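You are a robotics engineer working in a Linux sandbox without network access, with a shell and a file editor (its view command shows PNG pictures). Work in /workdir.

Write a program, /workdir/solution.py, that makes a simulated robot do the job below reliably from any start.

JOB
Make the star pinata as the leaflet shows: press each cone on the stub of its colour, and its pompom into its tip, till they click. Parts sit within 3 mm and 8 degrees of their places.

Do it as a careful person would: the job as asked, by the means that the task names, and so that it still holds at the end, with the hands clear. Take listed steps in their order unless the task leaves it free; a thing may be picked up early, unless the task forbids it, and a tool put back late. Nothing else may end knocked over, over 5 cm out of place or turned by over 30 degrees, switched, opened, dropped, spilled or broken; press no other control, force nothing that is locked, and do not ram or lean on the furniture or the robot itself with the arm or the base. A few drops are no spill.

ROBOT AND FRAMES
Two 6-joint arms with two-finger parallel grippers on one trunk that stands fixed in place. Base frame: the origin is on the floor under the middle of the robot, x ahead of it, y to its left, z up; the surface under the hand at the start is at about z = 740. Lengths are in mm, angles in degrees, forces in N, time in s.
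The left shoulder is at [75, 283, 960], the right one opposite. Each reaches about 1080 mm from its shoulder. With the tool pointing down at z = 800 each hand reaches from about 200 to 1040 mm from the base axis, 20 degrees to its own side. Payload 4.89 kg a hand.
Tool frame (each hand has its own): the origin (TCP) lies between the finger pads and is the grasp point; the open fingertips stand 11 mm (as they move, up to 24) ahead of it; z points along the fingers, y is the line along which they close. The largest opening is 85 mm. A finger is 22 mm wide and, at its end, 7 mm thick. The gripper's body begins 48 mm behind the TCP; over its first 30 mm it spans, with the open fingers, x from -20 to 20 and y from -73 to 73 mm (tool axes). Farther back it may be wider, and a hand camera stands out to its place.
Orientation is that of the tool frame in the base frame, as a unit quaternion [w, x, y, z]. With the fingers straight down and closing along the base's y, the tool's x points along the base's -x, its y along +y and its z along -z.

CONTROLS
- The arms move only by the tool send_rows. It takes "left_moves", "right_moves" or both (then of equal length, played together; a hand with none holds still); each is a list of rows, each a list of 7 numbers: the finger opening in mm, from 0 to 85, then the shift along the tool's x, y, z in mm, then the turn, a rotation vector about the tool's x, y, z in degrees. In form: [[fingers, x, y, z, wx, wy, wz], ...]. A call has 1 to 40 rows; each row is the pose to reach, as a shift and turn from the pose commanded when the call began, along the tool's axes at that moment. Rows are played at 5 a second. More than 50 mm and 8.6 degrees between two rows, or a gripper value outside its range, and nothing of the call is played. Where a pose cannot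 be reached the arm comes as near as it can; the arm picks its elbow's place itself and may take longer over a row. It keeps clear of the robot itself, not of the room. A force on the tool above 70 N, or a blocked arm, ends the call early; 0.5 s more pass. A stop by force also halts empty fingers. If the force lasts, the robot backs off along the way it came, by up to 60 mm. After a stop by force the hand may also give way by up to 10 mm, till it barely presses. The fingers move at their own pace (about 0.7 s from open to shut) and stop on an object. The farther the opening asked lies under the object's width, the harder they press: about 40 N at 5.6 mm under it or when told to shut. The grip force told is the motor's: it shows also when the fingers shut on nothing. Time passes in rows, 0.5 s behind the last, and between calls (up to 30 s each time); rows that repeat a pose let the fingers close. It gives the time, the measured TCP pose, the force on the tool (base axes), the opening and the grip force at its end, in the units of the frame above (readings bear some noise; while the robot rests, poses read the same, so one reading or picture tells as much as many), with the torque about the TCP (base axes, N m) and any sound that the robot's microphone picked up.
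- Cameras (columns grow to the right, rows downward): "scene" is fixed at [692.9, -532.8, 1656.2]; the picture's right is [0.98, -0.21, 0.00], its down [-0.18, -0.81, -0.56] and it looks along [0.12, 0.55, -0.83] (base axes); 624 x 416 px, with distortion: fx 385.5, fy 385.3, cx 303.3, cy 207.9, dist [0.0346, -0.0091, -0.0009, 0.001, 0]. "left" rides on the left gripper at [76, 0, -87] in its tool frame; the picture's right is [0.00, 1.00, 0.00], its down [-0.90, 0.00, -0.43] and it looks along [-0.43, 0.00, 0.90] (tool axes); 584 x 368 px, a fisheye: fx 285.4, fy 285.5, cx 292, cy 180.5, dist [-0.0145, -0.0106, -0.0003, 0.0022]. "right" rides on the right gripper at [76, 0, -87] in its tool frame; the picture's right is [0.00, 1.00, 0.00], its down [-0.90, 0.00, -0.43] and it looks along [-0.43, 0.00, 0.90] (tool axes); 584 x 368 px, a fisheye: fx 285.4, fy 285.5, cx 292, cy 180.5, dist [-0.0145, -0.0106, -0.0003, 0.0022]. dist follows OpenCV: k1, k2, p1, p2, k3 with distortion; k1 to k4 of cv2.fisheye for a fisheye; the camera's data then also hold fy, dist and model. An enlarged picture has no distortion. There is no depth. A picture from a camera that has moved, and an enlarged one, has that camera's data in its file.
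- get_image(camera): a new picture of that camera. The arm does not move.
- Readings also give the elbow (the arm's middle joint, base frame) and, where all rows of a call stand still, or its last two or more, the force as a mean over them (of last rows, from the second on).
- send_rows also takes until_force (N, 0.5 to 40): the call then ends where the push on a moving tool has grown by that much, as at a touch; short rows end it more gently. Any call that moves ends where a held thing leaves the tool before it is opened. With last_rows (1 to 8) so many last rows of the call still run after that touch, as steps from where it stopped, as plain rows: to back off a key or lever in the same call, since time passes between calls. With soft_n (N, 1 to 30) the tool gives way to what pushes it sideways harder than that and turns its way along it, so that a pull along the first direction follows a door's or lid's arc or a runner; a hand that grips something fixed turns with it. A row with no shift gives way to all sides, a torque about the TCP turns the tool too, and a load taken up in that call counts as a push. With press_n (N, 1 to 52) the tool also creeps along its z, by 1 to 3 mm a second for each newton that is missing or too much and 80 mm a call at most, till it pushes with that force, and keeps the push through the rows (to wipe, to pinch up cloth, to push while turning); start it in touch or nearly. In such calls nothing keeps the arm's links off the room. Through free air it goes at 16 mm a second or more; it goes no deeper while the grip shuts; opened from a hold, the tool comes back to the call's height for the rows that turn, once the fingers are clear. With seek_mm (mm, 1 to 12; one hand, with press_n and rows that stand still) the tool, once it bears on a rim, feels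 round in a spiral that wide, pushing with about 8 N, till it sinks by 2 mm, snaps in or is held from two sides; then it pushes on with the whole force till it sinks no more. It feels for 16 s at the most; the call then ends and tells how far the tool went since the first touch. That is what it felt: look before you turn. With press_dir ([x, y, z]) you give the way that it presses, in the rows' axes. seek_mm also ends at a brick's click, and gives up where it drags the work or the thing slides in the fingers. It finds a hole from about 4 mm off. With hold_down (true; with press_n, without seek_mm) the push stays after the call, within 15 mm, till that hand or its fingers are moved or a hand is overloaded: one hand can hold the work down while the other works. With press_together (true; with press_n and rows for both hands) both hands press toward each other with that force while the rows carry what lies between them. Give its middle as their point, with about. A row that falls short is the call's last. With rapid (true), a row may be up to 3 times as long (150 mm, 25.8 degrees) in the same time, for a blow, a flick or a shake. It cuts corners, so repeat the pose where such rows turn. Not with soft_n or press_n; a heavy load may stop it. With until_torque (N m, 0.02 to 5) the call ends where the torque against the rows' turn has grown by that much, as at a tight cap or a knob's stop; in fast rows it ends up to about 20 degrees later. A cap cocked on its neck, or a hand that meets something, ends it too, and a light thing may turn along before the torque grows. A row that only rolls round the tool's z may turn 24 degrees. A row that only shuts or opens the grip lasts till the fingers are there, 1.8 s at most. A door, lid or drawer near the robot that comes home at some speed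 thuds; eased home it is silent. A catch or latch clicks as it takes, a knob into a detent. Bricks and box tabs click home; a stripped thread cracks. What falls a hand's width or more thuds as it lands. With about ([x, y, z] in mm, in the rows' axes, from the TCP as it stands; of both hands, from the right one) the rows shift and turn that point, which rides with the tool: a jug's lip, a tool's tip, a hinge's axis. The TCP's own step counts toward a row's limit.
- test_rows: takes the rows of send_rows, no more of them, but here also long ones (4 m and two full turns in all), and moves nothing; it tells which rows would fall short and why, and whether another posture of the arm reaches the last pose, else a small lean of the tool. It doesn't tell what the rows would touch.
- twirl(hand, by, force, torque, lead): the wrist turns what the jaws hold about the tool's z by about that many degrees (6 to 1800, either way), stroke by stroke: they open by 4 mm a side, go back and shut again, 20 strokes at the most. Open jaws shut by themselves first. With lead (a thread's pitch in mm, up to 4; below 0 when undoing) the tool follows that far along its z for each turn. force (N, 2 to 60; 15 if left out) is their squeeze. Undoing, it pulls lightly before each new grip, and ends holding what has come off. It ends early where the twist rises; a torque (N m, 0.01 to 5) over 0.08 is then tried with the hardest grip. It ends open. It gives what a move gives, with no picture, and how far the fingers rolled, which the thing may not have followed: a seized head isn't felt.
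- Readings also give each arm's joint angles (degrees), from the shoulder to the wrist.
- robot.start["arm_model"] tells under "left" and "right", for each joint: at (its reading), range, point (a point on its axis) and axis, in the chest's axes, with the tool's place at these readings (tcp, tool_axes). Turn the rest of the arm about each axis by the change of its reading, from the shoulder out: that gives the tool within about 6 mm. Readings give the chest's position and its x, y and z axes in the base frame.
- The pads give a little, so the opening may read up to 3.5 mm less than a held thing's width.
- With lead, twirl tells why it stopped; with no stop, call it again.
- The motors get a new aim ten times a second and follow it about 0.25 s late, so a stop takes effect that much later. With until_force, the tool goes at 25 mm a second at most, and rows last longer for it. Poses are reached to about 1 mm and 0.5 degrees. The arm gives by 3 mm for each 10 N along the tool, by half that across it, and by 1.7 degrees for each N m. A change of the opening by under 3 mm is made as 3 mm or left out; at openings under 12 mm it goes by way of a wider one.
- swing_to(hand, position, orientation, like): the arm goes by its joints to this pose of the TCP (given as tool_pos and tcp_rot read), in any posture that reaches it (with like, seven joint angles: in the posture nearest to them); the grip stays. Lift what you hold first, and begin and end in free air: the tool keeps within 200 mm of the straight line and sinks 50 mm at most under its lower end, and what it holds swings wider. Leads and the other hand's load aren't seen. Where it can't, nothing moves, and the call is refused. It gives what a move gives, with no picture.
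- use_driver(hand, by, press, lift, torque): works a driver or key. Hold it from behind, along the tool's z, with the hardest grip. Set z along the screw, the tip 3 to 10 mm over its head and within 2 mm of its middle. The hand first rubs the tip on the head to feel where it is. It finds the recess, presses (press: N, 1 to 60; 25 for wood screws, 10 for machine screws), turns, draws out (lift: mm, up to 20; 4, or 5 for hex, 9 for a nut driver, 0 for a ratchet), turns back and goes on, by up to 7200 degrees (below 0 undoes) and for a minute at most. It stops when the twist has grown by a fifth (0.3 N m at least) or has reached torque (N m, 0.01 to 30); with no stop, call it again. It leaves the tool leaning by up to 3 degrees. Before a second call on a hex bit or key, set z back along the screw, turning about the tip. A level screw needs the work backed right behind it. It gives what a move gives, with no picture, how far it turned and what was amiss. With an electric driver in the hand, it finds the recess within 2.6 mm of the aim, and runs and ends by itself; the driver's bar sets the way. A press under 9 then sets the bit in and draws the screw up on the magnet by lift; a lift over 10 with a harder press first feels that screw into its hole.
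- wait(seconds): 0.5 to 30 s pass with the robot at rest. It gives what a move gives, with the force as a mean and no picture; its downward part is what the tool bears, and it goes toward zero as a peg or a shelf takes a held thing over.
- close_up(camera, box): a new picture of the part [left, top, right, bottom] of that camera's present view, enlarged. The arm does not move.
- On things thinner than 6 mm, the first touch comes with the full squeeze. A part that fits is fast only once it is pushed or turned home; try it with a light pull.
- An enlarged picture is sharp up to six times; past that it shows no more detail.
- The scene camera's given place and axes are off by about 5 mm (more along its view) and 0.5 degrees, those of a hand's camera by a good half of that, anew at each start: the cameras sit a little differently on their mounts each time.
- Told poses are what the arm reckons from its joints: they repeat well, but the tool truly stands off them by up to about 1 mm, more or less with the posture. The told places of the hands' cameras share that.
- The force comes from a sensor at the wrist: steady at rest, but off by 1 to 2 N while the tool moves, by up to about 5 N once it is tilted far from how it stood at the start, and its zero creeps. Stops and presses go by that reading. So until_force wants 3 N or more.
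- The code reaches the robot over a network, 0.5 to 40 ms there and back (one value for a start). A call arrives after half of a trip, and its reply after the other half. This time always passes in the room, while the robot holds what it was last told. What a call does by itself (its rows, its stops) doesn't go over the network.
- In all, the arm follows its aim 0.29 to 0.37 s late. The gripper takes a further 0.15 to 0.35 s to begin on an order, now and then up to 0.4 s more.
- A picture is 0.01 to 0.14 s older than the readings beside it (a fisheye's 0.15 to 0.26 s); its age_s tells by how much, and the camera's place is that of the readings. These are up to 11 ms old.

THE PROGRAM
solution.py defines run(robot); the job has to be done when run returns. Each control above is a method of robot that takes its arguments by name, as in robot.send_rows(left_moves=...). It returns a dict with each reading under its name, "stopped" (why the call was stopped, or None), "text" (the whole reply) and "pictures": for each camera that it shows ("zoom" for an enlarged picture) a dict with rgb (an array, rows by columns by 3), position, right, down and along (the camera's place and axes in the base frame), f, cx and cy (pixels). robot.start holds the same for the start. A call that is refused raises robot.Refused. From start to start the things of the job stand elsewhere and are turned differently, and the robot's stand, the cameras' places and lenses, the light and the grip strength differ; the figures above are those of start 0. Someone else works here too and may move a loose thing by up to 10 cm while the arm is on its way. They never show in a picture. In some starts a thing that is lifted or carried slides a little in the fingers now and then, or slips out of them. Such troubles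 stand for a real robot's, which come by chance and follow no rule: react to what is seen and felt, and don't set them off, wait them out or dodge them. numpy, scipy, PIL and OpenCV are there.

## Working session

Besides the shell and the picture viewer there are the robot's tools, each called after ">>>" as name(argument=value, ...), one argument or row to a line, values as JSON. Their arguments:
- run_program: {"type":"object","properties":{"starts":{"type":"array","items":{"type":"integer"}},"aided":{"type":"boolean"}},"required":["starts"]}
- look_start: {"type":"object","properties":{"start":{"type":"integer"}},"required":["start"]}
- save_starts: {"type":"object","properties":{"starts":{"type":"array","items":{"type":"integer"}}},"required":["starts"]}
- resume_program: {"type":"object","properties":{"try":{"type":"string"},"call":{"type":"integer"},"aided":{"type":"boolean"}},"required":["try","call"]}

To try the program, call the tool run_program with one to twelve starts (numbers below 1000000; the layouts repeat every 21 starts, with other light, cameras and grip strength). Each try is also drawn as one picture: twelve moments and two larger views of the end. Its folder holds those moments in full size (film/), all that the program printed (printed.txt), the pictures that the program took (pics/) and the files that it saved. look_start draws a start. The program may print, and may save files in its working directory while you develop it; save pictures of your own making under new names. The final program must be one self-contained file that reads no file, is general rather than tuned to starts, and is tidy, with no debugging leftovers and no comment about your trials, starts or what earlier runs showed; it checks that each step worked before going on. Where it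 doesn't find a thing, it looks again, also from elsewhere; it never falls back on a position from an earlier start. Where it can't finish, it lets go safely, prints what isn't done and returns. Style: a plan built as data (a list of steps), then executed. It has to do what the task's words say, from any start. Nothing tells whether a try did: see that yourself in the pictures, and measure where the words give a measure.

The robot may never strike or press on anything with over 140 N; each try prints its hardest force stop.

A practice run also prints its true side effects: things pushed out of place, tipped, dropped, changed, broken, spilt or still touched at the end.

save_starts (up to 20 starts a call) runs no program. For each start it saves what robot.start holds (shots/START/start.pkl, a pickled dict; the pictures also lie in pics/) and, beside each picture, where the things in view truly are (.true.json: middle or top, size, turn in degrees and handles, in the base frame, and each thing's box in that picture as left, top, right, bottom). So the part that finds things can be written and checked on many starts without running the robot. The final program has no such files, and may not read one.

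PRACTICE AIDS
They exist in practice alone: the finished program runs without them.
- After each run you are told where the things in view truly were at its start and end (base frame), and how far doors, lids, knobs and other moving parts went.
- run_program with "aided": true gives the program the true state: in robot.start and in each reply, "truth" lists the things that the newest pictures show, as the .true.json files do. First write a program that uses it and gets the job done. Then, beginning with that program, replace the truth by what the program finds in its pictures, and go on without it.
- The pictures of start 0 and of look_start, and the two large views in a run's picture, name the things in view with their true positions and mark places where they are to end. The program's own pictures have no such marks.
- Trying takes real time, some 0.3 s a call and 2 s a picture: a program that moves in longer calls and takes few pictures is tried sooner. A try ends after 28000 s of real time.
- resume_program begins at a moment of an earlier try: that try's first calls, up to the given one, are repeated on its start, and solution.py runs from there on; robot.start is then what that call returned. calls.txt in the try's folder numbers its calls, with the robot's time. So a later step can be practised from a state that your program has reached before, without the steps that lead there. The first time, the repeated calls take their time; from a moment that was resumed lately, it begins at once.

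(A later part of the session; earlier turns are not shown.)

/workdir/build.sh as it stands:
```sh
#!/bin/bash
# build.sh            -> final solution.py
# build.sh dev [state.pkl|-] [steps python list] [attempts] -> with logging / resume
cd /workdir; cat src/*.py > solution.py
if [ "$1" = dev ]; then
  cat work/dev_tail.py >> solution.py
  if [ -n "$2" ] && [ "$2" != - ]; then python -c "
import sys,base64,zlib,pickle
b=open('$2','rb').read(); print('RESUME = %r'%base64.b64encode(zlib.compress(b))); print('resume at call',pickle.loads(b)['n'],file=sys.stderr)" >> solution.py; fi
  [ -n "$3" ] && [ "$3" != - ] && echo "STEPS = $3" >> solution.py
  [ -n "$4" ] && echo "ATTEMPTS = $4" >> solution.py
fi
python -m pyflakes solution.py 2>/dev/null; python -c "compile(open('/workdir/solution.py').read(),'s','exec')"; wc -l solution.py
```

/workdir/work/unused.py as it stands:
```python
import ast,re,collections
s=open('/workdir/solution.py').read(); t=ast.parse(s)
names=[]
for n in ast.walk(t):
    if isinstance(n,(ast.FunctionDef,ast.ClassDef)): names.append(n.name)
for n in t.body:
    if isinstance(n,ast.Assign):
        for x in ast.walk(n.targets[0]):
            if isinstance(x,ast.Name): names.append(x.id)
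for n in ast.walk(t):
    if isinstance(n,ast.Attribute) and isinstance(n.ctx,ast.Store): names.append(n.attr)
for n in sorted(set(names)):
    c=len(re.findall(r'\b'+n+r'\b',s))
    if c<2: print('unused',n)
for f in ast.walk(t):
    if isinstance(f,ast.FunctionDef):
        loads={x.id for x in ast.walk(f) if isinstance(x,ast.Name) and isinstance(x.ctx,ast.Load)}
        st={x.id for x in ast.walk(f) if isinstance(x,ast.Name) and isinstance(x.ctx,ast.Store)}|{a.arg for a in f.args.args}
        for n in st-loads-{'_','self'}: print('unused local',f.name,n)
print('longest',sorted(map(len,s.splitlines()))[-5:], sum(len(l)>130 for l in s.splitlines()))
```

>>> run_program(
  starts=[59,61,47,22,24,25,27,34,36,37,39,44],
  aided=true,
)

```text
start 59: the program ran to its end; ended at 1514 s after 757 calls; force stops 0; side effects: none; picture: runs/034_start59/film.png
truly, at the start (base frame, mm): papered pinata pot middle [898.0, 178.0, 812.0], turned -47.0 degrees; yellow cone middle [760.0, 327.0, 763.0], turned -34.0 degrees; red cone middle [926.0, 526.0, 795.0], turned -90.0 degrees; blue cone middle [896.0, 431.0, 765.0], turned -36.0 degrees; orange cone middle [863.0, 274.0, 756.0], turned -63.0 degrees; green cone middle [760.0, 437.0, 765.0], turned 32.0 degrees; pink cone middle [844.0, 546.0, 765.0], turned -59.0 degrees; purple cone middle [847.0, 424.0, 765.0], turned 11.0 degrees; yellow pompom middle [785.0, -160.0, 768.0], turned -90.0 degrees; red pompom middle [758.0, -285.0, 750.0], turned 171.0 degrees; blue pompom middle [961.0, -162.0, 749.0], turned 58.0 degrees; orange pompom middle [785.0, -95.0, 768.0], turned -90.0 degrees; green pompom middle [902.0, -282.0, 750.0], turned 75.0 degrees; pink pompom middle [732.0, -169.0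, 749.0], turned -158.0 degrees; purple pompom middle [738.0, -232.0, 755.0], turned -150.0 degrees
truly, at the end (base frame, mm): papered pinata pot middle [746.0, 89.0, 812.0], turned 78.0 degrees; yellow cone middle [746.0, 89.0, 934.0], turned -176.0 degrees; red cone middle [766.0, 181.0, 874.0], turned 5.0 degrees; blue cone middle [676.0, 152.0, 874.0], turned -130.0 degrees; orange cone middle [657.0, 60.0, 874.0], turned 112.0 degrees; green cone middle [727.0, -3.0, 874.0], turned -9.0 degrees; pink cone middle [816.0, 26.0, 874.0], turned 51.0 degrees; purple cone middle [836.0, 118.0, 874.0], turned 111.0 degrees; yellow pompom middle [746.0, 89.0, 987.0], turned 53.0 degrees; red pompom middle [776.0, 228.0, 897.0], turned -111.0 degrees; blue pompom middle [641.0, 184.0, 897.0], turned -129.0 degrees; orange pompom middle [611.0, 45.0, 897.0], turned 106.0 degrees; green pompom middle [717.0, -50.0, 897.0], turned 67.0 degrees; pink pompom middle [852.0, -6.0, 897.0], turned 124.0 degrees; purple pompom middle [881.0, 132.0, 897.0], turned -89.0 degrees
fit pompom blue: the blue pompom lies badly in the fingers
fit pompom purple: the purple pompom does not line up
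fit pompom purple: the purple pompom does not line up
LEFT []

start 61: the program ran to its end; ended at 1211 s after 620 calls; force stops 0; side effects: none; picture: runs/034_start61/film.png
truly, at the start (base frame, mm): papered pinata pot middle [856.0, 57.0, 812.0], turned 0.0 degrees; yellow cone middle [701.0, 195.0, 756.0], turned -118.0 degrees; red cone middle [729.0, 310.0, 763.0], turned -89.0 degrees; blue cone middle [808.0, 302.0, 765.0], turned -18.0 degrees; orange cone middle [893.0, 201.0, 766.0], turned -160.0 degrees; green cone middle [783.0, 394.0, 795.0], turned -94.0 degrees; pink cone middle [902.0, 509.0, 756.0], turned -39.0 degrees; purple cone middle [925.0, 297.0, 765.0], turned -64.0 degrees; yellow pompom middle [966.0, -363.0, 749.0], turned 102.0 degrees; red pompom middle [715.0, -250.0, 750.0], turned -4.0 degrees; blue pompom middle [915.0, -245.0, 768.0], turned -90.0 degrees; orange pompom middle [785.0, -245.0, 768.0], turned -90.0 degrees; green pompom middle [750.0, -425.0, 750.0], turned 105.0 degrees; pink pompom middle [902.0, -424.0, 749.0], turned 127.0 degrees; purple pompom middle [814.0, -425.0, 753.0], turned 103.0 degrees; cone board middle [853.0, 313.0, 744.0], turned -94.0 degrees
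truly, at the end (base frame, mm): papered pinata pot middle [754.0, 20.0, 812.0], turned 80.0 degrees; yellow cone middle [754.0, 20.0, 934.0], turned 6.0 degrees; red cone middle [770.0, 113.0, 874.0], turned 173.0 degrees; blue cone middle [681.0, 81.0, 874.0], turned -127.0 degrees; orange cone middle [665.0, -12.0, 874.0], turned -69.0 degrees; green cone middle [738.0, -72.0, 874.0], turned -174.0 degrees; pink cone middle [826.0, -40.0, 874.0], turned 28.0 degrees; purple cone middle [842.0, 53.0, 874.0], turned 112.0 degrees; yellow pompom middle [754.0, 20.0, 987.0], turned -150.0 degrees; red pompom middle [778.0, 160.0, 897.0], turned -97.0 degrees; blue pompom middle [645.0, 111.0, 897.0], turned 97.0 degrees; orange pompom middle [620.0, -28.0, 897.0], turned 86.0 degrees; green pompom middle [729.0, -119.0, 897.0], turned 69.0 degrees; pink pompom middle [863.0, -70.0, 897.0], turned 162.0 degrees; purple pompom middle [887.0, 69.0, 897.0], turned -165.0 degrees
fit pompom yellow: the yellow pompom lies badly in the fingers
LEFT []

start 47: the program ran to its end; ended at 1336 s after 658 calls; force stops 0; side effects: none; picture: runs/034_start47/film.png
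truly, at the start (base frame, mm): papered pinata pot middle [811.0, -17.0, 812.0], turned 175.0 degrees; yellow cone middle [731.0, 129.0, 762.0], turned 29.0 degrees; red cone middle [984.0, 365.0, 756.0], turned -161.0 degrees; blue cone middle [792.0, 278.0, 765.0], turned -166.0 degrees; orange cone middle [694.0, 244.0, 765.0], turned -54.0 degrees; green cone middle [795.0, 157.0, 765.0], turned -47.0 degrees; pink cone middle [765.0, 349.0, 765.0], turned -63.0 degrees; purple cone middle [872.0, 290.0, 765.0], turned -114.0 degrees; yellow pompom middle [678.0, -303.0, 750.0], turned 110.0 degrees; red pompom middle [800.0, -295.0, 768.0], turned -90.0 degrees; blue pompom middle [677.0, -372.0, 750.0], turned -119.0 degrees; orange pompom middle [735.0, -295.0, 768.0], turned -90.0 degrees; green pompom middle [886.0, -490.0, 750.0], turned -173.0 degrees; pink pompom middle [726.0, -523.0, 750.0], turned 56.0 degrees; purple pompom middle [798.0, -492.0, 750.0], turned -160.0 degrees; pompom board middle [800.0, -360.0, 751.0], turned -90.0 degrees
truly, at the end (base frame, mm): papered pinata pot middle [753.0, -26.0, 812.0], turned 80.0 degrees; yellow cone middle [753.0, -26.0, 934.0], turned -86.0 degrees; red cone middle [771.0, 66.0, 874.0], turned -82.0 degrees; blue cone middle [682.0, 35.0, 874.0], turned -140.0 degrees; orange cone middle [665.0, -58.0, 874.0], turned -81.0 degrees; green cone middle [736.0, -119.0, 874.0], turned -6.0 degrees; pink cone middle [825.0, -87.0, 874.0], turned 45.0 degrees; purple cone middle [842.0, 5.0, 874.0], turned 162.0 degrees; yellow pompom middle [753.0, -26.0, 987.0], turned -134.0 degrees; red pompom middle [779.0, 113.0, 897.0], turned -33.0 degrees; blue pompom middle [645.0, 66.0, 897.0], turned -12.0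 degrees; orange pompom middle [620.0, -74.0, 897.0], turned 93.0 degrees; green pompom middle [728.0, -166.0, 897.0], turned 76.0 degrees; pink pompom middle [861.0, -118.0, 897.0], turned 143.0 degrees; purple pompom middle [887.0, 21.0, 897.0], turned 110.0 degrees
fit cone purple: the purple cone slipped out of the fingers
fit pompom purple: the purple pompom slipped out of the fingers
fit pompom yellow: the yellow pompom lies badly in the fingers
LEFT []

start 22: the program ran to its end; ended at 1207 s after 583 calls; force stops 0; side effects: none; picture: runs/034_start22/film.png
truly, at the start (base frame, mm): papered pinata pot middle [791.0, 21.0, 812.0], turned 119.0 degrees; yellow cone middle [640.0, 310.0, 756.0], turned -51.0 degrees; red cone middle [885.0, 482.0, 762.0], turned 175.0 degrees; blue cone middle [784.0, 354.0, 765.0], turned 176.0 degrees; orange cone middle [770.0, 262.0, 765.0], turned 121.0 degrees; green cone middle [709.0, 382.0, 765.0], turned 14.0 degrees; pink cone middle [836.0, 347.0, 765.0], turned -21.0 degrees; purple cone middle [890.0, 277.0, 765.0], turned 3.0 degrees; yellow pompom middle [735.0, -260.0, 768.0], turned -90.0 degrees; red pompom middle [889.0, -400.0, 750.0], turned -36.0 degrees; blue pompom middle [865.0, -195.0, 768.0], turned -90.0 degrees; orange pompom middle [735.0, -195.0, 768.0], turned -90.0 degrees; green pompom middle [735.0, -400.0, 750.0], turned -38.0 degrees; pink pompom middle [638.0, -199.0, 749.0], turned -93.0 degrees; purple pompom middle [677.0, -314.0, 750.0], turned 89.0 degrees; cone board middle [800.0, 350.0, 744.0], turned -90.0 degrees
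truly, at the end (base frame, mm): papered pinata pot middle [751.0, 64.0, 812.0], turned 79.0 degrees; yellow cone middle [751.0, 64.0, 934.0], turned 72.0 degrees; red cone middle [768.0, 156.0, 874.0], turned 174.0 degrees; blue cone middle [679.0, 125.0, 874.0], turned -126.0 degrees; orange cone middle [662.0, 32.0, 874.0], turned -65.0 degrees; green cone middle [733.0, -29.0, 874.0], turned -6.0 degrees; pink cone middle [822.0, 2.0, 874.0], turned 53.0 degrees; purple cone middle [840.0, 95.0, 874.0], turned 115.0 degrees; yellow pompom middle [751.0, 64.0, 987.0], turned 43.0 degrees; red pompom middle [777.0, 203.0, 897.0], turned -112.0 degrees; blue pompom middle [643.0, 156.0, 897.0], turned 63.0 degrees; orange pompom middle [617.0, 17.0, 897.0], turned 103.0 degrees; green pompom middle [724.0, -76.0, 897.0], turned 82.0 degrees; pink pompom middle [858.0, -29.0, 897.0], turned 127.0 degrees; purple pompom middle [885.0, 111.0, 897.0], turned -144.0 degrees
fit cone orange: the orange cone slipped out of the fingers
LEFT []

start 24: the program ran to its end; ended at 1167 s after 567 calls; force stops 0; side effects: none; picture: runs/034_start24/film.png
truly, at the start (base frame, mm): papered pinata pot middle [859.0, 84.0, 812.0], turned -40.0 degrees; yellow cone middle [754.0, 229.0, 763.0], turned -22.0 degrees; red cone middle [917.0, 472.0, 762.0], turned -119.0 degrees; blue cone middle [774.0, 350.0, 795.0], turned -90.0 degrees; orange cone middle [850.0, 274.0, 795.0], turned -90.0 degrees; green cone middle [722.0, 426.0, 763.0], turned -91.0 degrees; pink cone middle [806.0, 427.0, 765.0], turned -26.0 degrees; purple cone middle [913.0, 304.0, 765.0], turned -64.0 degrees; yellow pompom middle [725.0, -219.0, 750.0], turned -139.0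 degrees; red pompom middle [850.0, -195.0, 768.0], turned -90.0 degrees; blue pompom middle [915.0, -195.0, 768.0], turned -90.0 degrees; orange pompom middle [858.0, -388.0, 750.0], turned -145.0 degrees; green pompom middle [727.0, -347.0, 750.0], turned -112.0 degrees; pink pompom middle [924.0, -376.0, 749.0], turned -1.0 degrees; purple pompom middle [803.0, -378.0, 749.0], turned 50.0 degrees
truly, at the end (base frame, mm): papered pinata pot middle [748.0, 38.0, 812.0], turned 80.0 degrees; yellow cone middle [748.0, 38.0, 934.0], turned -110.0 degrees; red cone middle [764.0, 131.0, 874.0], turned 173.0 degrees; blue cone middle [676.0, 99.0, 874.0], turned 89.0 degrees; orange cone middle [660.0, 6.0, 874.0], turned 126.0 degrees; green cone middle [732.0, -54.0, 874.0], turned -6.0 degrees; pink cone middle [820.0, -22.0, 874.0], turned 56.0 degrees; purple cone middle [837.0, 71.0, 874.0], turned 115.0 degrees; yellow pompom middle [748.0, 38.0, 987.0], turned -102.0 degrees; red pompom middle [773.0, 178.0, 897.0], turned 102.0 degrees; blue pompom middle [639.0, 129.0, 897.0], turned 33.0 degrees; orange pompom middle [615.0, -10.0, 897.0], turned -19.0 degrees; green pompom middle [724.0, -101.0, 897.0], turned 105.0 degrees; pink pompom middle [857.0, -53.0, 897.0], turned 48.0 degrees; purple pompom middle [881.0, 87.0, 897.0], turned -173.0 degrees
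LEFT []

start 25: the program ran to its end; ended at 1222 s after 599 calls; force stops 0; side effects: none; picture: runs/034_start25/film.png
truly, at the start (base frame, mm): papered pinata pot middle [769.0, 32.0, 812.0], turned -35.0 degrees; yellow cone middle [650.0, 283.0, 756.0], turned -32.0 degrees; red cone middle [924.0, 501.0, 756.0], turned -142.0 degrees; blue cone middle [772.0, 365.0, 765.0], turned -157.0 degrees; orange cone middle [876.0, 338.0, 765.0], turned 174.0 degrees; green cone middle [642.0, 364.0, 758.0], turned -158.0 degrees; pink cone middle [811.0, 254.0, 765.0], turned 16.0 degrees; purple cone middle [889.0, 412.0, 765.0], turned -116.0 degrees; yellow pompom middle [735.0, -260.0, 768.0], turned -90.0 degrees; red pompom middle [675.0, -232.0, 750.0], turned 123.0 degrees; blue pompom middle [865.0, -195.0, 768.0], turned -90.0 degrees; orange pompom middle [735.0, -195.0, 768.0], turned -90.0 degrees; green pompom middle [892.0, -375.0, 750.0], turned 153.0 degrees; pink pompom middle [702.0, -385.0, 749.0], turned -153.0 degrees; purple pompom middle [807.0, -373.0, 750.0], turned 154.0 degrees; cone board middle [800.0, 350.0, 744.0], turned -90.0 degrees
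truly, at the end (base frame, mm): papered pinata pot middle [745.0, 65.0, 812.0], turned 80.0 degrees; yellow cone middle [745.0, 65.0, 934.0], turned -26.0 degrees; red cone middle [762.0, 158.0, 874.0], turned 49.0 degrees; blue cone middle [674.0, 126.0, 874.0], turned -124.0 degrees; orange cone middle [657.0, 33.0, 874.0], turned -65.0 degrees; green cone middle [729.0, -28.0, 874.0], turned 155.0 degrees; pink cone middle [817.0, 4.0, 874.0], turned 52.0 degrees; purple cone middle [834.0, 97.0, 874.0], turned 116.0 degrees; yellow pompom middle [745.0, 65.0, 987.0], turned 46.0 degrees; red pompom middle [771.0, 204.0, 897.0], turned -145.0 degrees; blue pompom middle [637.0, 157.0, 897.0], turned 109.0 degrees; orange pompom middle [612.0, 17.0, 897.0], turned 92.0 degrees; green pompom middle [720.0, -75.0, 897.0], turned 73.0 degrees; pink pompom middle [854.0, -27.0, 897.0], turned 108.0 degrees; purple pompom middle [879.0, 113.0, 897.0], turned -93.0 degrees
station cone: the fingers did not shut on the pot
fit cone blue: the blue cone slipped out of the fingers
LEFT []

start 27: the program ran to its end; ended at 1276 s after 619 calls; force stops 0; side effects: none; picture: runs/034_start27/film.png
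truly, at the start (base frame, mm): papered pinata pot middle [804.0, -2.0, 812.0], turned -66.0 degrees; yellow cone middle [710.0, 130.0, 763.0], turned -24.0 degrees; red cone middle [883.0, 295.0, 765.0], turned -56.0 degrees; blue cone middle [801.0, 255.0, 765.0], turned -105.0 degrees; orange cone middle [806.0, 153.0, 765.0], turned -119.0 degrees; green cone middle [673.0, 325.0, 762.0], turned -37.0 degrees; pink cone middle [764.0, 357.0, 765.0], turned -108.0 degrees; purple cone middle [868.0, 214.0, 765.0], turned -14.0 degrees; yellow pompom middle [849.0, -497.0, 750.0], turned -142.0 degrees; red pompom middle [798.0, -480.0, 750.0], turned -14.0 degrees; blue pompom middle [865.0, -295.0, 768.0], turned -90.0 degrees; orange pompom middle [735.0, -295.0, 768.0], turned -90.0 degrees; green pompom middle [735.0, -474.0, 755.0], turned -71.0 degrees; pink pompom middle [683.0, -411.0, 750.0], turned -122.0 degrees; purple pompom middle [913.0, -334.0, 749.0], turned 39.0 degrees
truly, at the end (base frame, mm): papered pinata pot middle [747.0, -38.0, 812.0], turned 77.0 degrees; yellow cone middle [747.0, -38.0, 934.0], turned -105.0 degrees; red cone middle [768.0, 54.0, 874.0], turned 163.0 degrees; blue cone middle [678.0, 26.0, 874.0], turned -128.0 degrees; orange cone middle [657.0, -66.0, 874.0], turned -67.0 degrees; green cone middle [726.0, -130.0, 874.0], turned -13.0 degrees; pink cone middle [816.0, -102.0, 874.0], turned 46.0 degrees; purple cone middle [837.0, -10.0, 874.0], turned 110.0 degrees; yellow pompom middle [747.0, -38.0, 987.0], turned -101.0 degrees; red pompom middle [779.0, 101.0, 897.0], turned -156.0 degrees; blue pompom middle [643.0, 59.0, 897.0], turned 61.0 degrees; orange pompom middle [612.0, -80.0, 897.0], turned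 101.0 degrees; green pompom middle [716.0, -176.0, 897.0], turned 68.0 degrees; pink pompom middle [851.0, -134.0, 897.0], turned 164.0 degrees; purple pompom middle [883.0, 4.0, 897.0], turned 149.0 degrees
fit cone purple: the purple cone slipped out of the fingers
LEFT []

start 34: the program ran to its end; ended at 1146 s after 568 calls; force stops 0; side effects: none; picture: runs/034_start34/film.png
truly, at the start (base frame, mm): papered pinata pot middle [787.0, 143.0, 812.0], turned 146.0 degrees; yellow cone middle [689.0, 310.0, 765.0], turned 117.0 degrees; red cone middle [922.0, 513.0, 756.0], turned -121.0 degrees; blue cone middle [727.0, 386.0, 765.0], turned -144.0 degrees; orange cone middle [879.0, 366.0, 765.0], turned 67.0 degrees; green cone middle [623.0, 533.0, 756.0], turned -5.0 degrees; pink cone middle [810.0, 516.0, 764.0], turned 174.0 degrees; purple cone middle [818.0, 295.0, 765.0], turned 52.0 degrees; yellow pompom middle [730.0, -332.0, 750.0], turned 43.0 degrees; red pompom middle [800.0, -145.0, 768.0], turned -90.0 degrees; blue pompom middle [884.0, -326.0, 749.0], turned -158.0 degrees; orange pompom middle [832.0, -324.0, 750.0], turned 20.0 degrees; green pompom middle [735.0, -275.0, 768.0], turned -90.0 degrees; pink pompom middle [670.0, -271.0, 749.0], turned -155.0 degrees; purple pompom middle [687.0, -179.0, 751.0], turned 27.0 degrees; cone board middle [799.0, 398.0, 744.0], turned -98.0 degrees
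truly, at the end (base frame, mm): papered pinata pot middle [736.0, 87.0, 812.0], turned 79.0 degrees; yellow cone middle [736.0, 87.0, 934.0], turned 180.0 degrees; red cone middle [753.0, 180.0, 874.0], turned 169.0 degrees; blue cone middle [664.0, 148.0, 874.0], turned -125.0 degrees; orange cone middle [647.0, 56.0, 874.0], turned -67.0 degrees; green cone middle [718.0, -6.0, 874.0], turned 131.0 degrees; pink cone middle [807.0, 25.0, 874.0], turned 55.0 degrees; purple cone middle [825.0, 118.0, 874.0], turned 111.0 degrees; yellow pompom middle [736.0, 87.0, 987.0], turned -111.0 degrees; red pompom middle [762.0, 226.0, 897.0], turned -34.0 degrees; blue pompom middle [628.0, 179.0, 897.0], turned 70.0 degrees; orange pompom middle [602.0, 40.0, 897.0], turned 5.0 degrees; green pompom middle [709.0, -53.0, 897.0], turned 163.0 degrees; pink pompom middle [843.0, -6.0, 897.0], turned 105.0 degrees; purple pompom middle [870.0, 134.0, 897.0], turned -169.0 degrees
LEFT []

start 36: the program ran to its end; ended at 1205 s after 613 calls; force stops 0; side effects: none; picture: runs/034_start36/film.png
truly, at the start (base frame, mm): papered pinata pot middle [854.0, -37.0, 812.0], turned 178.0 degrees; yellow cone middle [700.0, 102.0, 756.0], turned -144.0 degrees; red cone middle [967.0, 382.0, 756.0], turned 158.0 degrees; blue cone middle [624.0, 316.0, 756.0], turned -32.0 degrees; orange cone middle [793.0, 325.0, 765.0], turned -4.0 degrees; green cone middle [777.0, 256.0, 765.0], turned -163.0 degrees; pink cone middle [715.0, 464.0, 756.0], turned -6.0 degrees; purple cone middle [866.0, 183.0, 763.0], turned -133.0 degrees; yellow pompom middle [735.0, -310.0, 768.0], turned -90.0 degrees; red pompom middle [836.0, -448.0, 750.0], turned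 -53.0 degrees; blue pompom middle [865.0, -245.0, 768.0], turned -90.0 degrees; orange pompom middle [669.0, -280.0, 750.0], turned 125.0 degrees; green pompom middle [734.0, -448.0, 749.0], turned -130.0 degrees; pink pompom middle [671.0, -432.0, 750.0], turned 170.0 degrees; purple pompom middle [916.0, -385.0, 749.0], turned 102.0 degrees; pompom board middle [800.0, -310.0, 751.0], turned -90.0 degrees
truly, at the end (base frame, mm): papered pinata pot middle [753.0, 54.0, 812.0], turned 79.0 degrees; yellow cone middle [753.0, 54.0, 934.0], turned -97.0 degrees; red cone middle [771.0, 147.0, 874.0], turned -50.0 degrees; blue cone middle [681.0, 116.0, 874.0], turned 52.0 degrees; orange cone middle [664.0, 24.0, 874.0], turned -69.0 degrees; green cone middle [735.0, -38.0, 874.0], turned -9.0 degrees; pink cone middle [824.0, -7.0, 874.0], turned 36.0 degrees; purple cone middle [842.0, 85.0, 874.0], turned 118.0 degrees; yellow pompom middle [753.0, 54.0, 987.0], turned 18.0 degrees; red pompom middle [780.0, 194.0, 897.0], turned -111.0 degrees; blue pompom middle [645.0, 147.0, 897.0], turned 42.0 degrees; orange pompom middle [618.0, 8.0, 897.0], turned 10.0 degrees; green pompom middle [726.0, -85.0, 897.0], turned 62.0 degrees; pink pompom middle [860.0, -39.0, 897.0], turned 127.0 degrees; purple pompom middle [887.0, 101.0, 897.0], turned 110.0 degrees
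fit pompom purple: the purple pompom lies badly in the fingers
LEFT []

start 37: the program ran to its end; ended at 1294 s after 643 calls; force stops 0; side effects: none; picture: runs/034_start37/film.png
truly, at the start (base frame, mm): papered pinata pot middle [782.0, 101.0, 812.0], turned -2.0 degrees; yellow cone middle [747.0, 217.0, 762.0], turned 32.0 degrees; red cone middle [985.0, 418.0, 756.0], turned 5.0 degrees; blue cone middle [724.0, 350.0, 795.0], turned -90.0 degrees; orange cone middle [725.0, 293.0, 765.0], turned 92.0 degrees; green cone middle [789.0, 322.0, 765.0], turned -159.0 degrees; pink cone middle [715.0, 431.0, 765.0], turned -113.0 degrees; purple cone middle [876.0, 274.0, 795.0], turned -90.0 degrees; yellow pompom middle [735.0, -260.0, 768.0], turned -90.0 degrees; red pompom middle [683.0, -283.0, 755.0], turned -151.0 degrees; blue pompom middle [668.0, -230.0, 750.0], turned 168.0 degrees; orange pompom middle [915.0, -257.0, 749.0], turned 102.0 degrees; green pompom middle [704.0, -364.0, 749.0], turned 166.0 degrees; pink pompom middle [766.0, -390.0, 749.0], turned -165.0 degrees; purple pompom middle [840.0, -393.0, 750.0], turned -168.0 degrees; pompom board middle [800.0, -260.0, 751.0], turned -90.0 degrees
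truly, at the end (base frame, mm): papered pinata pot middle [747.0, 13.0, 812.0], turned 79.0 degrees; yellow cone middle [747.0, 13.0, 934.0], turned -113.0 degrees; red cone middle [764.0, 106.0, 874.0], turned 65.0 degrees; blue cone middle [675.0, 75.0, 874.0], turned 67.0 degrees; orange cone middle [658.0, -18.0, 874.0], turned -65.0 degrees; green cone middle [729.0, -79.0, 874.0], turned -3.0 degrees; pink cone middle [818.0, -48.0, 874.0], turned 57.0 degrees; purple cone middle [836.0, 44.0, 874.0], turned -51.0 degrees; yellow pompom middle [747.0, 13.0, 987.0], turned 55.0 degrees; red pompom middle [773.0, 153.0, 897.0], turned -142.0 degrees; blue pompom middle [639.0, 106.0, 897.0], turned -52.0 degrees; orange pompom middle [613.0, -34.0, 897.0], turned -82.0 degrees; green pompom middle [720.0, -126.0, 897.0], turned 22.0 degrees; pink pompom middle [854.0, -79.0, 897.0], turned 167.0 degrees; purple pompom middle [881.0, 60.0, 897.0], turned -179.0 degrees
fit pompom orange: the orange pompom lies badly in the fingers
fit pompom green: the green pompom lies badly in the fingers
LEFT []

start 39: the program ran to its end; ended at 1280 s after 626 calls; force stops 0; side effects: none; picture: runs/034_start39/film.png
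truly, at the start (base frame, mm): papered pinata pot middle [853.0, 83.0, 812.0], turned -131.0 degrees; yellow cone middle [709.0, 366.0, 765.0], turned 105.0 degrees; red cone middle [778.0, 239.0, 756.0], turned 46.0 degrees; blue cone middle [888.0, 525.0, 761.0], turned 126.0 degrees; orange cone middle [797.0, 362.0, 765.0], turned -51.0 degrees; green cone middle [876.0, 447.0, 765.0], turned -120.0 degrees; pink cone middle [715.0, 275.0, 763.0], turned -154.0 degrees; purple cone middle [808.0, 488.0, 769.0], turned 86.0 degrees; yellow pompom middle [687.0, -156.0, 755.0], turned -168.0 degrees; red pompom middle [800.0, -145.0, 768.0], turned -90.0 degrees; blue pompom middle [917.0, -229.0, 749.0], turned -113.0 degrees; orange pompom middle [684.0, -300.0, 750.0], turned 60.0 degrees; green pompom middle [753.0, -326.0, 755.0], turned -76.0 degrees; pink pompom middle [800.0, -333.0, 750.0], turned 138.0 degrees; purple pompom middle [865.0, -275.0, 768.0], turned -90.0 degrees
truly, at the end (base frame, mm): papered pinata pot middle [739.0, 96.0, 812.0], turned 73.0 degrees; yellow cone middle [739.0, 96.0, 934.0], turned -104.0 degrees; red cone middle [766.0, 186.0, 874.0], turned -18.0 degrees; blue cone middle [675.0, 164.0, 874.0], turned -137.0 degrees; orange cone middle [647.0, 74.0, 874.0], turned -74.0 degrees; green cone middle [712.0, 5.0, 874.0], turned -12.0 degrees; pink cone middle [804.0, 27.0, 874.0], turned 31.0 degrees; purple cone middle [831.0, 117.0, 874.0], turned -129.0 degrees; yellow pompom middle [739.0, 96.0, 987.0], turned -112.0 degrees; red pompom middle [780.0, 232.0, 897.0], turned -40.0 degrees; blue pompom middle [642.0, 199.0, 897.0], turned 13.0 degrees; orange pompom middle [601.0, 63.0, 897.0], turned 6.0 degrees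; green pompom middle [698.0, -40.0, 897.0], turned 26.0 degrees; pink pompom middle [837.0, -8.0, 897.0], turned 134.0 degrees; purple pompom middle [877.0, 128.0, 897.0], turned 140.0 degrees
fit cone purple: the purple cone slipped out of the fingers
fit pompom yellow: the yellow pompom lies badly in the fingers
LEFT []

start 44: the program ran to its end; ended at 1345 s after 641 calls; force stops 0; side effects: none; picture: runs/034_start44/film.png
truly, at the start (base frame, mm): papered pinata pot middle [795.0, 81.0, 812.0], turned 57.0 degrees; yellow cone middle [833.0, 194.0, 756.0], turned -57.0 degrees; red cone middle [956.0, 498.0, 756.0], turned -30.0 degrees; blue cone middle [772.0, 353.0, 765.0], turned 28.0 degrees; orange cone middle [894.0, 150.0, 756.0], turned -92.0 degrees; green cone middle [687.0, 412.0, 763.0], turned -76.0 degrees; pink cone middle [785.0, 462.0, 767.0], turned -25.0 degrees; purple cone middle [857.0, 360.0, 765.0], turned 106.0 degrees; yellow pompom middle [669.0, -391.0, 750.0], turned 172.0 degrees; red pompom middle [800.0, -195.0, 768.0], turned -90.0 degrees; blue pompom middle [865.0, -195.0, 768.0], turned -90.0 degrees; orange pompom middle [692.0, -226.0, 749.0], turned -118.0 degrees; green pompom middle [754.0, -393.0, 750.0], turned -25.0 degrees; pink pompom middle [818.0, -401.0, 749.0], turned -42.0 degrees; purple pompom middle [909.0, -342.0, 750.0], turned 92.0 degrees; cone board middle [809.0, 355.0, 744.0], turned -88.0 degrees
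truly, at the end (base frame, mm): papered pinata pot middle [758.0, 65.0, 812.0], turned 78.0 degrees; yellow cone middle [758.0, 65.0, 934.0], turned 151.0 degrees; red cone middle [777.0, 158.0, 874.0], turned -117.0 degrees; blue cone middle [687.0, 128.0, 874.0], turned -127.0 degrees; orange cone middle [668.0, 35.0, 874.0], turned -70.0 degrees; green cone middle [739.0, -27.0, 874.0], turned -14.0 degrees; pink cone middle [828.0, 3.0, 874.0], turned 51.0 degrees; purple cone middle [847.0, 95.0, 874.0], turned 110.0 degrees; yellow pompom middle [758.0, 65.0, 987.0], turned -108.0 degrees; red pompom middle [786.0, 204.0, 897.0], turned 65.0 degrees; blue pompom middle [652.0, 159.0, 897.0], turned 25.0 degrees; orange pompom middle [623.0, 20.0, 897.0], turned -24.0 degrees; green pompom middle [729.0, -74.0, 897.0], turned 80.0 degrees; pink pompom middle [864.0, -29.0, 897.0], turned 136.0 degrees; purple pompom middle [892.0, 110.0, 897.0], turned -131.0 degrees
fit cone blue: the blue cone lies badly in the fingers
fit cone purple: the purple cone slipped out of the fingers
LEFT []
```

```bash
cd /workdir && ./build.sh && python work/unused.py; ls runs/034_start59 | grep -v state_; cat work/summ.py | head -40; python work/slips.py 034 | cut -c1-160
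```

```text
2153 solution.py
longest [129, 129, 130, 130, 130] 0
calls.txt
film
film.png
log.txt
notes.pkl
pics
printed.txt
replies.pkl
solution.py
import re,sys,glob,collections
import numpy as np
for f in sorted(glob.glob(f'/workdir/runs/{sys.argv[1]}_start*/log.txt'),key=lambda f:int(re.search(r'start(\d+)',f)[1])):
    L=open(f).read().split('\n'); s=re.search(r'start(\d+)',f)[1]; out=[]; step=None; fmax=0; cnt=collections.Counter(); ctx=None
    for i,l in enumerate(L):
        t=l.strip()
        if l.startswith('===='):
            step=' '.join(re.findall(r"'(\w+)'",l)[1:]); cnt['m']=0; cnt['p']=0
        m=re.match(r'(\w+) ',t)
        if m and m[1] in('take','press','put_down','hold','set_on','check','fetch','free'): ctx=m[1]
        if t.startswith('free'): out.append(f'{i+1}:{step} FREE')
        if t.startswith('press'):
            cnt['p']+=1
            if cnt['p']>1: out.append(f'{i+1}:{step} press again')
        m=re.search(r'= way_left (\S+)',l)
        if m and not float(m[1])<6: out.append(f'{i+1}:{step} left {m[1]}')
        if '= measure' in l:
            cnt['m']+=1
            if cnt['m']==5: out.append(f'{i+1}:{step} 5 measures')
        m=re.search(r'F\[\s*(\S+)\s+(\S+)\s+(\S+?)\s*\]',l)
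        if m:
            F=np.linalg.norm([float(x) for x in m.groups()]); fmax=max(fmax,F)
            if F>9 and ctx!='press' and 'until' not in l: out.append(f'{i+1}:{step} F{F:.0f} in {ctx}')
        if 'stopped in row' in l and ctx in('take','hold'): out.append(f'{i+1}:{step} touch in {ctx}')
        m=re.search(r'heard: (.*)',l)
        if m and m[1].strip()!='snap': out.append(f'{i+1}:{step} heard {m[1][:30]}')
        if re.match(r'(fit|station|calibrate|survey|inspect)[a-z ]*:',l): out.append(f'{i+1}: {l[-60:]}')
        if 'find_route None' in l: out.append(f'{i+1}:noroute')
        if 'Traceback' in l: out.append('TRACEBACK')
    print(s,f'fmax {fmax:.0f}','; '.join(out))
--- runs/034_start22/log.txt
116 cone orange [-37.9   0.    8.7] 85.0 |   DROP #51 t112 L 15 rows  -> [741.2 165.4 869.7]row 9
538 cone yellow [-36.9  -0.   26.2] 104.0 |   [-1.   1.5 -4.3] 1.3
746 pompom red [ 0.  -0.  18.5] 114.0 |   [ 0.4  0.3 -0.8] 9.6
813 pompom purple [-0.   0.  18.5] 114.0 |   (regrasp)
1019 pompom yellow [ 0.   0.  18.5] 166.0 |   [1.7 1.1 1.1] 20.0
--- runs/034_start24/log.txt
778 pompom purple [ 0.   0.  18.5] 114.0 |   [-0.2 -0.6 -1.1] 10.3
910 pompom green [ 0.   0.  18.5] 114.0 |   (regrasp)
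928 pompom green [ 0.   0.  18.5] 114.0 |   [ 0.6  0.5 -1.4] 9.8
--- runs/034_start25/log.txt
216 cone blue [-36.9   0.   26.2] 104.0 |   DROP #99 t197 L 13 rows  -> [737.7 108.4 900.1]row 11
394 cone red [-37.9   0.    8.7] 85.0 |   [ 0. -5. -2.] 0.1
466 cone purple [-36.9   0.   26.2] 104.0 |   [-0.1 -1.9  3.1] 6.9
654 pompom orange [ 0.  -0.  18.5] 166.0 |   [-0.6  0.2 -0.5] 16.3
791 pompom red [-4.5  0.  19. ] 127.0 |   [-0.2  0.9  0.1] 9.6
859 pompom purple [-0.  0. 20.] 114.0 |   (regrasp)
877 pompom purple [-0.   0.  18.5] 114.0 |   [ 1.5  3.5 -0.3] 25.3
1061 pompom yellow [ 0.   0.  18.5] 166.0 |   [ 1.3 -0.4  1.7] 19.6
--- runs/034_start27/log.txt
246 cone green [-37.9   0.   20.3] 95.0 |   [ 0.8 -4.1 -0.5] 1.0
371 cone purple [-36.9   0.   26.2] 104.0 |   DROP #193 t386 L 24 rows  -> [847.7 185.7 833.3]row 5
530 cone yellow [-36.7   0.    2.2] 75.0 |   (regrasp)
751 pompom red [-0.   0.  18.5] 114.0 |   (regrasp)
769 pompom red [ 0.  -0.  18.5] 114.0 |   [ 0.1 -0.7 -1. ] 8.2
835 pompom purple [ 0.  0. 20.] 114.0 |   (regrasp)
919 pompom pink [-0.   0.  15.5] 114.0 |   (regrasp)
1003 pompom green [ 0.  -0.  18.5] 70.0 |   (regrasp)
--- runs/034_start34/log.txt
576 pompom orange [ 0.   0.  18.5] 114.0 |   (regrasp)
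595 pompom orange [ 0.   0.  18.5] 114.0 |   [ 0.3 -1.4 -1.3] 9.0
--- runs/034_start36/log.txt
749 pompom red [ 0.  -0.  18.5] 114.0 |   [-0.3 -0.9 -1.5] 12.7
822 pompom purple [ 0.   0.  18.5] 114.0 |   [-1.1  0.2  1.6] 25.6
871 pompom purple [ 0.   0.  18.5] 114.0 |   [0.  0.4 1. ] 6.1
1071 pompom yellow [ 0.   0.  18.5] 166.0 |   [ 0.5 -0.3  0.1] 15.7
--- runs/034_start37/log.txt
133 cone orange [13.5  0.  10.4] 75.0 |   (regrasp)
598 pompom orange [ 0.   0.  18.5] 114.0 |   [-0.9  0.1  1.1] 20.2
650 pompom orange [ 0.  -0.  18.5] 114.0 |   [-1.  -0.1  0.1] 11.5
716 pompom blue [-0.   0.  18.5] 114.0 |   [-0.1 -1.2 -1.4] 7.4
784 pompom red [ 0.   0.  18.5] 85.0 |   [ 0.4 -1.9 -0.2] 7.2
916 pompom pink [ 0.   0.  15.5] 114.0 |   [-0.9 -0.4  0.7] 18.3
999 pompom green [ 0.   0.  18.5] 114.0 |   (regrasp)
1017 pompom green [ 0.  -0.  18.5] 114.0 |   [-1.9  0.8  3.2] 27.5
1118 pompom yellow [ 0.   0.  18.5] 166.0 |   [ 0.5 -1.2  0.6] 19.6
--- runs/034_start39/log.txt
391 cone purple [-36.9   0.   26.2] 104.0 |   DROP #206 t419 L 23 rows  -> [800.2 448.1 829.8]row 5
899 pompom pink [ 4.5  0.  19. ] 114.0 |   [-0.5 -1.1 -0.6] 11.0
981 pompom green [ 0.   0.  18.5] 70.0 |   (regrasp)
1051 pompom yellow [ 4.5  0.  19. ] 114.0 |   [-3.1 -2.2 -1.1] 45.5
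1098 pompom yellow [ 0.   0.  18.5] 114.0 |   [-1.1 -2.5  0.5] 17.2
--- runs/034_start44/log.txt
197 cone blue [-37.9   0.   20.3] 95.0 |   [-0.8  0.4  6.6] 20.9
451 cone purple [37.9  0.   8.7] 85.0 |   DROP #233 t481 L 19 rows  -> [846.7 348.2 899. ]row 4
700 pompom orange [-4.5  0.  19. ] 114.0 |   (regrasp)
718 pompom orange [ 0.   0.  18.5] 114.0 |   [0.4 1.1 0.6] 13.1
917 pompom purple [ 0.   0.  18.5] 127.0 |   (regrasp)
935 pompom purple [-0.  -0.  18.5] 114.0 |   [-1.   0.9  0.4] 15.6
1128 pompom yellow [ 0.   0.  18.5] 114.0 |   [-0.4 -0.1 -0.7] 13.9
--- runs/034_start47/log.txt
117 cone orange [-36.9   0.   26.2] 104.0 |   [ 3.1 -1.   6.8] 18.6
189 cone blue [-36.9   0.   26.2] 104.0 |   [ 2.4 -0.6  4.9] 19.8
387 cone purple [-36.9   0.   26.2] 104.0 |   DROP #202 t407 L 6 rows  -> [871.8 290.3 821.7]row 6
699 pompom blue [ 0.   0.  18.5] 100.0 |   (regrasp)
850 pompom purple [-0.   0.  18.5] 114.0 |   DROP #459 t924 R 6 rows  -> [ 803.7 -490.3  810.5]row 6
1071 pompom yellow [ 0.   0.  18.5] 114.0 |   (regrasp)
--- runs/034_start59/log.txt
524 cone yellow [-36.9   0.   26.2] 104.0 |   [-1.   3.1 -0.2] 6.2
663 pompom blue [ 0. -0. 20.] 114.0 |   (regrasp)
681 pompom blue [ 0.   0.  18.5] 114.0 |   [-1.2 -3.   3.4] 28.0
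803 pompom red [ 0.   0.  18.5] 114.0 |   (regrasp)
821 pompom red [-0.   0.  18.5] 114.0 |   [-0.9  0.2  0.6] 11.8
887 pompom purple [-0.   0.  15.5] 70.0 |   (regrasp)
910 pompom purple [-0.  -0.  18.5] 114.0 |   [-0.2  2.  -0. ] 17.7
1001 pompom purple [ 0.   0.  18.5] 114.0 |   [-0.6  0.2  0.9] 7.1
1157 pompom pink [ 0.   0.  18.5] 114.0 |   (regrasp)
--- runs/034_start61/log.txt
197 cone blue [-13.5  -0.   10.4] 75.0 |   (regrasp)
1007 pompom yellow [-0.   0.  18.5] 70.0 | 37.5/0 of 37.0  (regrasp)
1025 pompom yellow [ 0.  -0.  18.5] 114.0 |   [0.1 1.  1.6] 41.7
```

```bash
cd /workdir && python work/summ.py 034 | cut -c1-900; awk '/==== step 2 /{f=1} /==== step 3 /{f=0} f' runs/034_start25/log.txt | grep -v "cone mid.*\]$\|pompom mid\|board <\|leaflet <\|like (" | cut -c1-200 | head -50
```

```text
22 fmax 23 124: fit cone orange: the orange cone slipped out of the fingers
24 fmax 23 
25 fmax 23 86: station cone: the fingers did not shut on the pot; 222:cone blue heard thud stopped in row 11 (left h; 224: fit cone blue: the blue cone slipped out of the fingers
27 fmax 22 379: fit cone purple: the purple cone slipped out of the fingers
34 fmax 21 
36 fmax 22 835: t pompom purple: the purple pompom lies badly in the fingers; 1108:pompom yellow 5 measures
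37 fmax 36 611: t pompom orange: the orange pompom lies badly in the fingers; 1030: fit pompom green: the green pompom lies badly in the fingers
39 fmax 24 399: fit cone purple: the purple cone slipped out of the fingers; 1065: t pompom yellow: the yellow pompom lies badly in the fingers
44 fmax 22 212: fit cone blue: the blue cone lies badly in the fingers; 457:cone purple heard thud stopped in row 4 (left ha; 459: fit cone purple: the purple cone slipped out of the fingers
47 fmax 20 391:cone purple touch in take; 393: fit cone purple: the purple cone slipped out of the fingers; 644:pompom orange 5 measures; 854:pompom purple touch in take; 856:  pompom purple: the purple pompom slipped out of the fingers; 1119: t pompom yellow: the yellow pompom lies badly in the fingers; 1165:pompom yellow 5 measures
59 fmax 24 695: fit pompom blue: the blue pompom lies badly in the fingers; 944:pompom purple 5 measures; 965: fit pompom purple: the purple pompom does not line up; 1053: fit pompom purple: the purple pompom does not line up; 1327:pompom yellow 5 measures
61 fmax 24 761:pompom red left 16.3; 774:pompom red 5 measures; 1038: t pompom yellow: the yellow pompom lies badly in the fingers
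==== step 2 ('station', 'cone') after call 26 wall 15:38:13
station cone
  hold right 130.00 0
    #27 t57 R 8 rows  -> [768.5  32.5 953.2] F[-0.5  0.1  0. ] gap 54.3/0 of 54.0
    #28 close_up right
    = pot_likeness 0.95 (0.0s)
    = locate_pot [768.6  32.6 829.3] yaw -34.3 [truth #28 [769.  32. 812.] tilt 0 yaw -35.0] (0.1s)
    #29 t59 R 10 rows {'until_force': 7} -> [769.3  32.6 912.2] F[0.1 0.  0.5] gap 54.0/0 of 54.0
    #30 t61 R 2 rows  -> [769.3  32.5 912.2] F[-0.6 -0.2  0.2] gap 0.0/33 of 0.0
    #31 t62 R 2 rows  -> [769.3  32.5 912.2] F[-0.3 -0.2  0.1] gap 0.0/32 of 0.0
station cone: the fingers did not shut on the pot
recover
  #32 t64 R 2 rows  -> [769.3  32.5 912.2] F[-0.6 -0.3  0.2] gap 53.6/0 of 54.0
  #33 t65 R 2 rows  -> [769.4  32.7 951.5] F[-0.2  0.2 -0.3] gap 53.6/0 of 54.0
  #34 t69 R 15 rows  -> [ 499.6 -400.2 1101.1] F[-0.4  0.2 -0.3] gap 53.6/0 of 54.0
  survey
    #35 t72 L 13 rows  -> [ 729.4  129.2 1148.2] F[0.2 0.9 0.8] gap 85.1/0 of 85.0
    #36 close_up left
    #37 t75 L 11 rows  -> [ 729.3  400.5 1150.2] F[-0.2  0.4  0.3] gap 85.1/0 of 85.0
    #38 close_up left
    #39 t78 R 13 rows  -> [ 729.3 -129.4 1150.7] F[-0.7 -0.6 -0.1] gap 85.1/0 of 85.0
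    #40 close_up right
    #41 t81 R 11 rows  -> [ 729.8 -400.4 1149.7] F[ 0.6  0.1 -0.2] gap 85.1/0 of 85.0
    #42 close_up right
    = notice [684.7 -12.3 829.3] yaw -34.6 [truth #42 [685. -12. 812.] tilt 0 yaw -35.0]
station cone
  hold right 130.00 0
    #43 t90 R 15 rows  -> [684.8 -11.7 953.9] F[ 0.5 -0.1  0.2] gap 54.3/0 of 54.0
    #44 close_up right
    = pot_likeness 0.94 (0.0s)
    = locate_pot [684.2 -11.  829.3] yaw -34.6 [truth #44 [685. -12. 812.] tilt 0 yaw -35.0] (0.2s)
    #45 t93 R 10 rows {'until_force': 7} -> [684.5 -10.6 911.7] F[0.1 0.3 0.3] gap 54.3/0 of 54.0
    #46 t94 R 2 rows  -> [684.4 -10.7 911.8] F[-0.4 -0.6  0.2] gap 36.5/41 of 0.0
  #47 t99 R 18 rows  -> [717.6 -11.1 911.8] F[ 0.1 -1.   0.4] gap 36.5/41 of 0.0
  #48 close_up right
  = pot_likeness 0.95 (0.0s)
  = locate_pot [717.  -12.  829.3] yaw 64.5 [truth #48 [717. -11. 812.] tilt 0 yaw 64.0] (0.1s)
  hold right -129.94 0
  #49 t103 R 18 rows  -> [750.5 -10.1 911.8] F[-1.8  2.5  0.3] gap 36.5/42 of 0.0
  #50 close_up right
  = pot_likeness 0.95 (0.0s)
  = locate_pot [750.2 -10.2 829.3] yaw -35.2 [truth #50 [751. -11. 812.] tilt 0 yaw -35.0] (0.2s)
```

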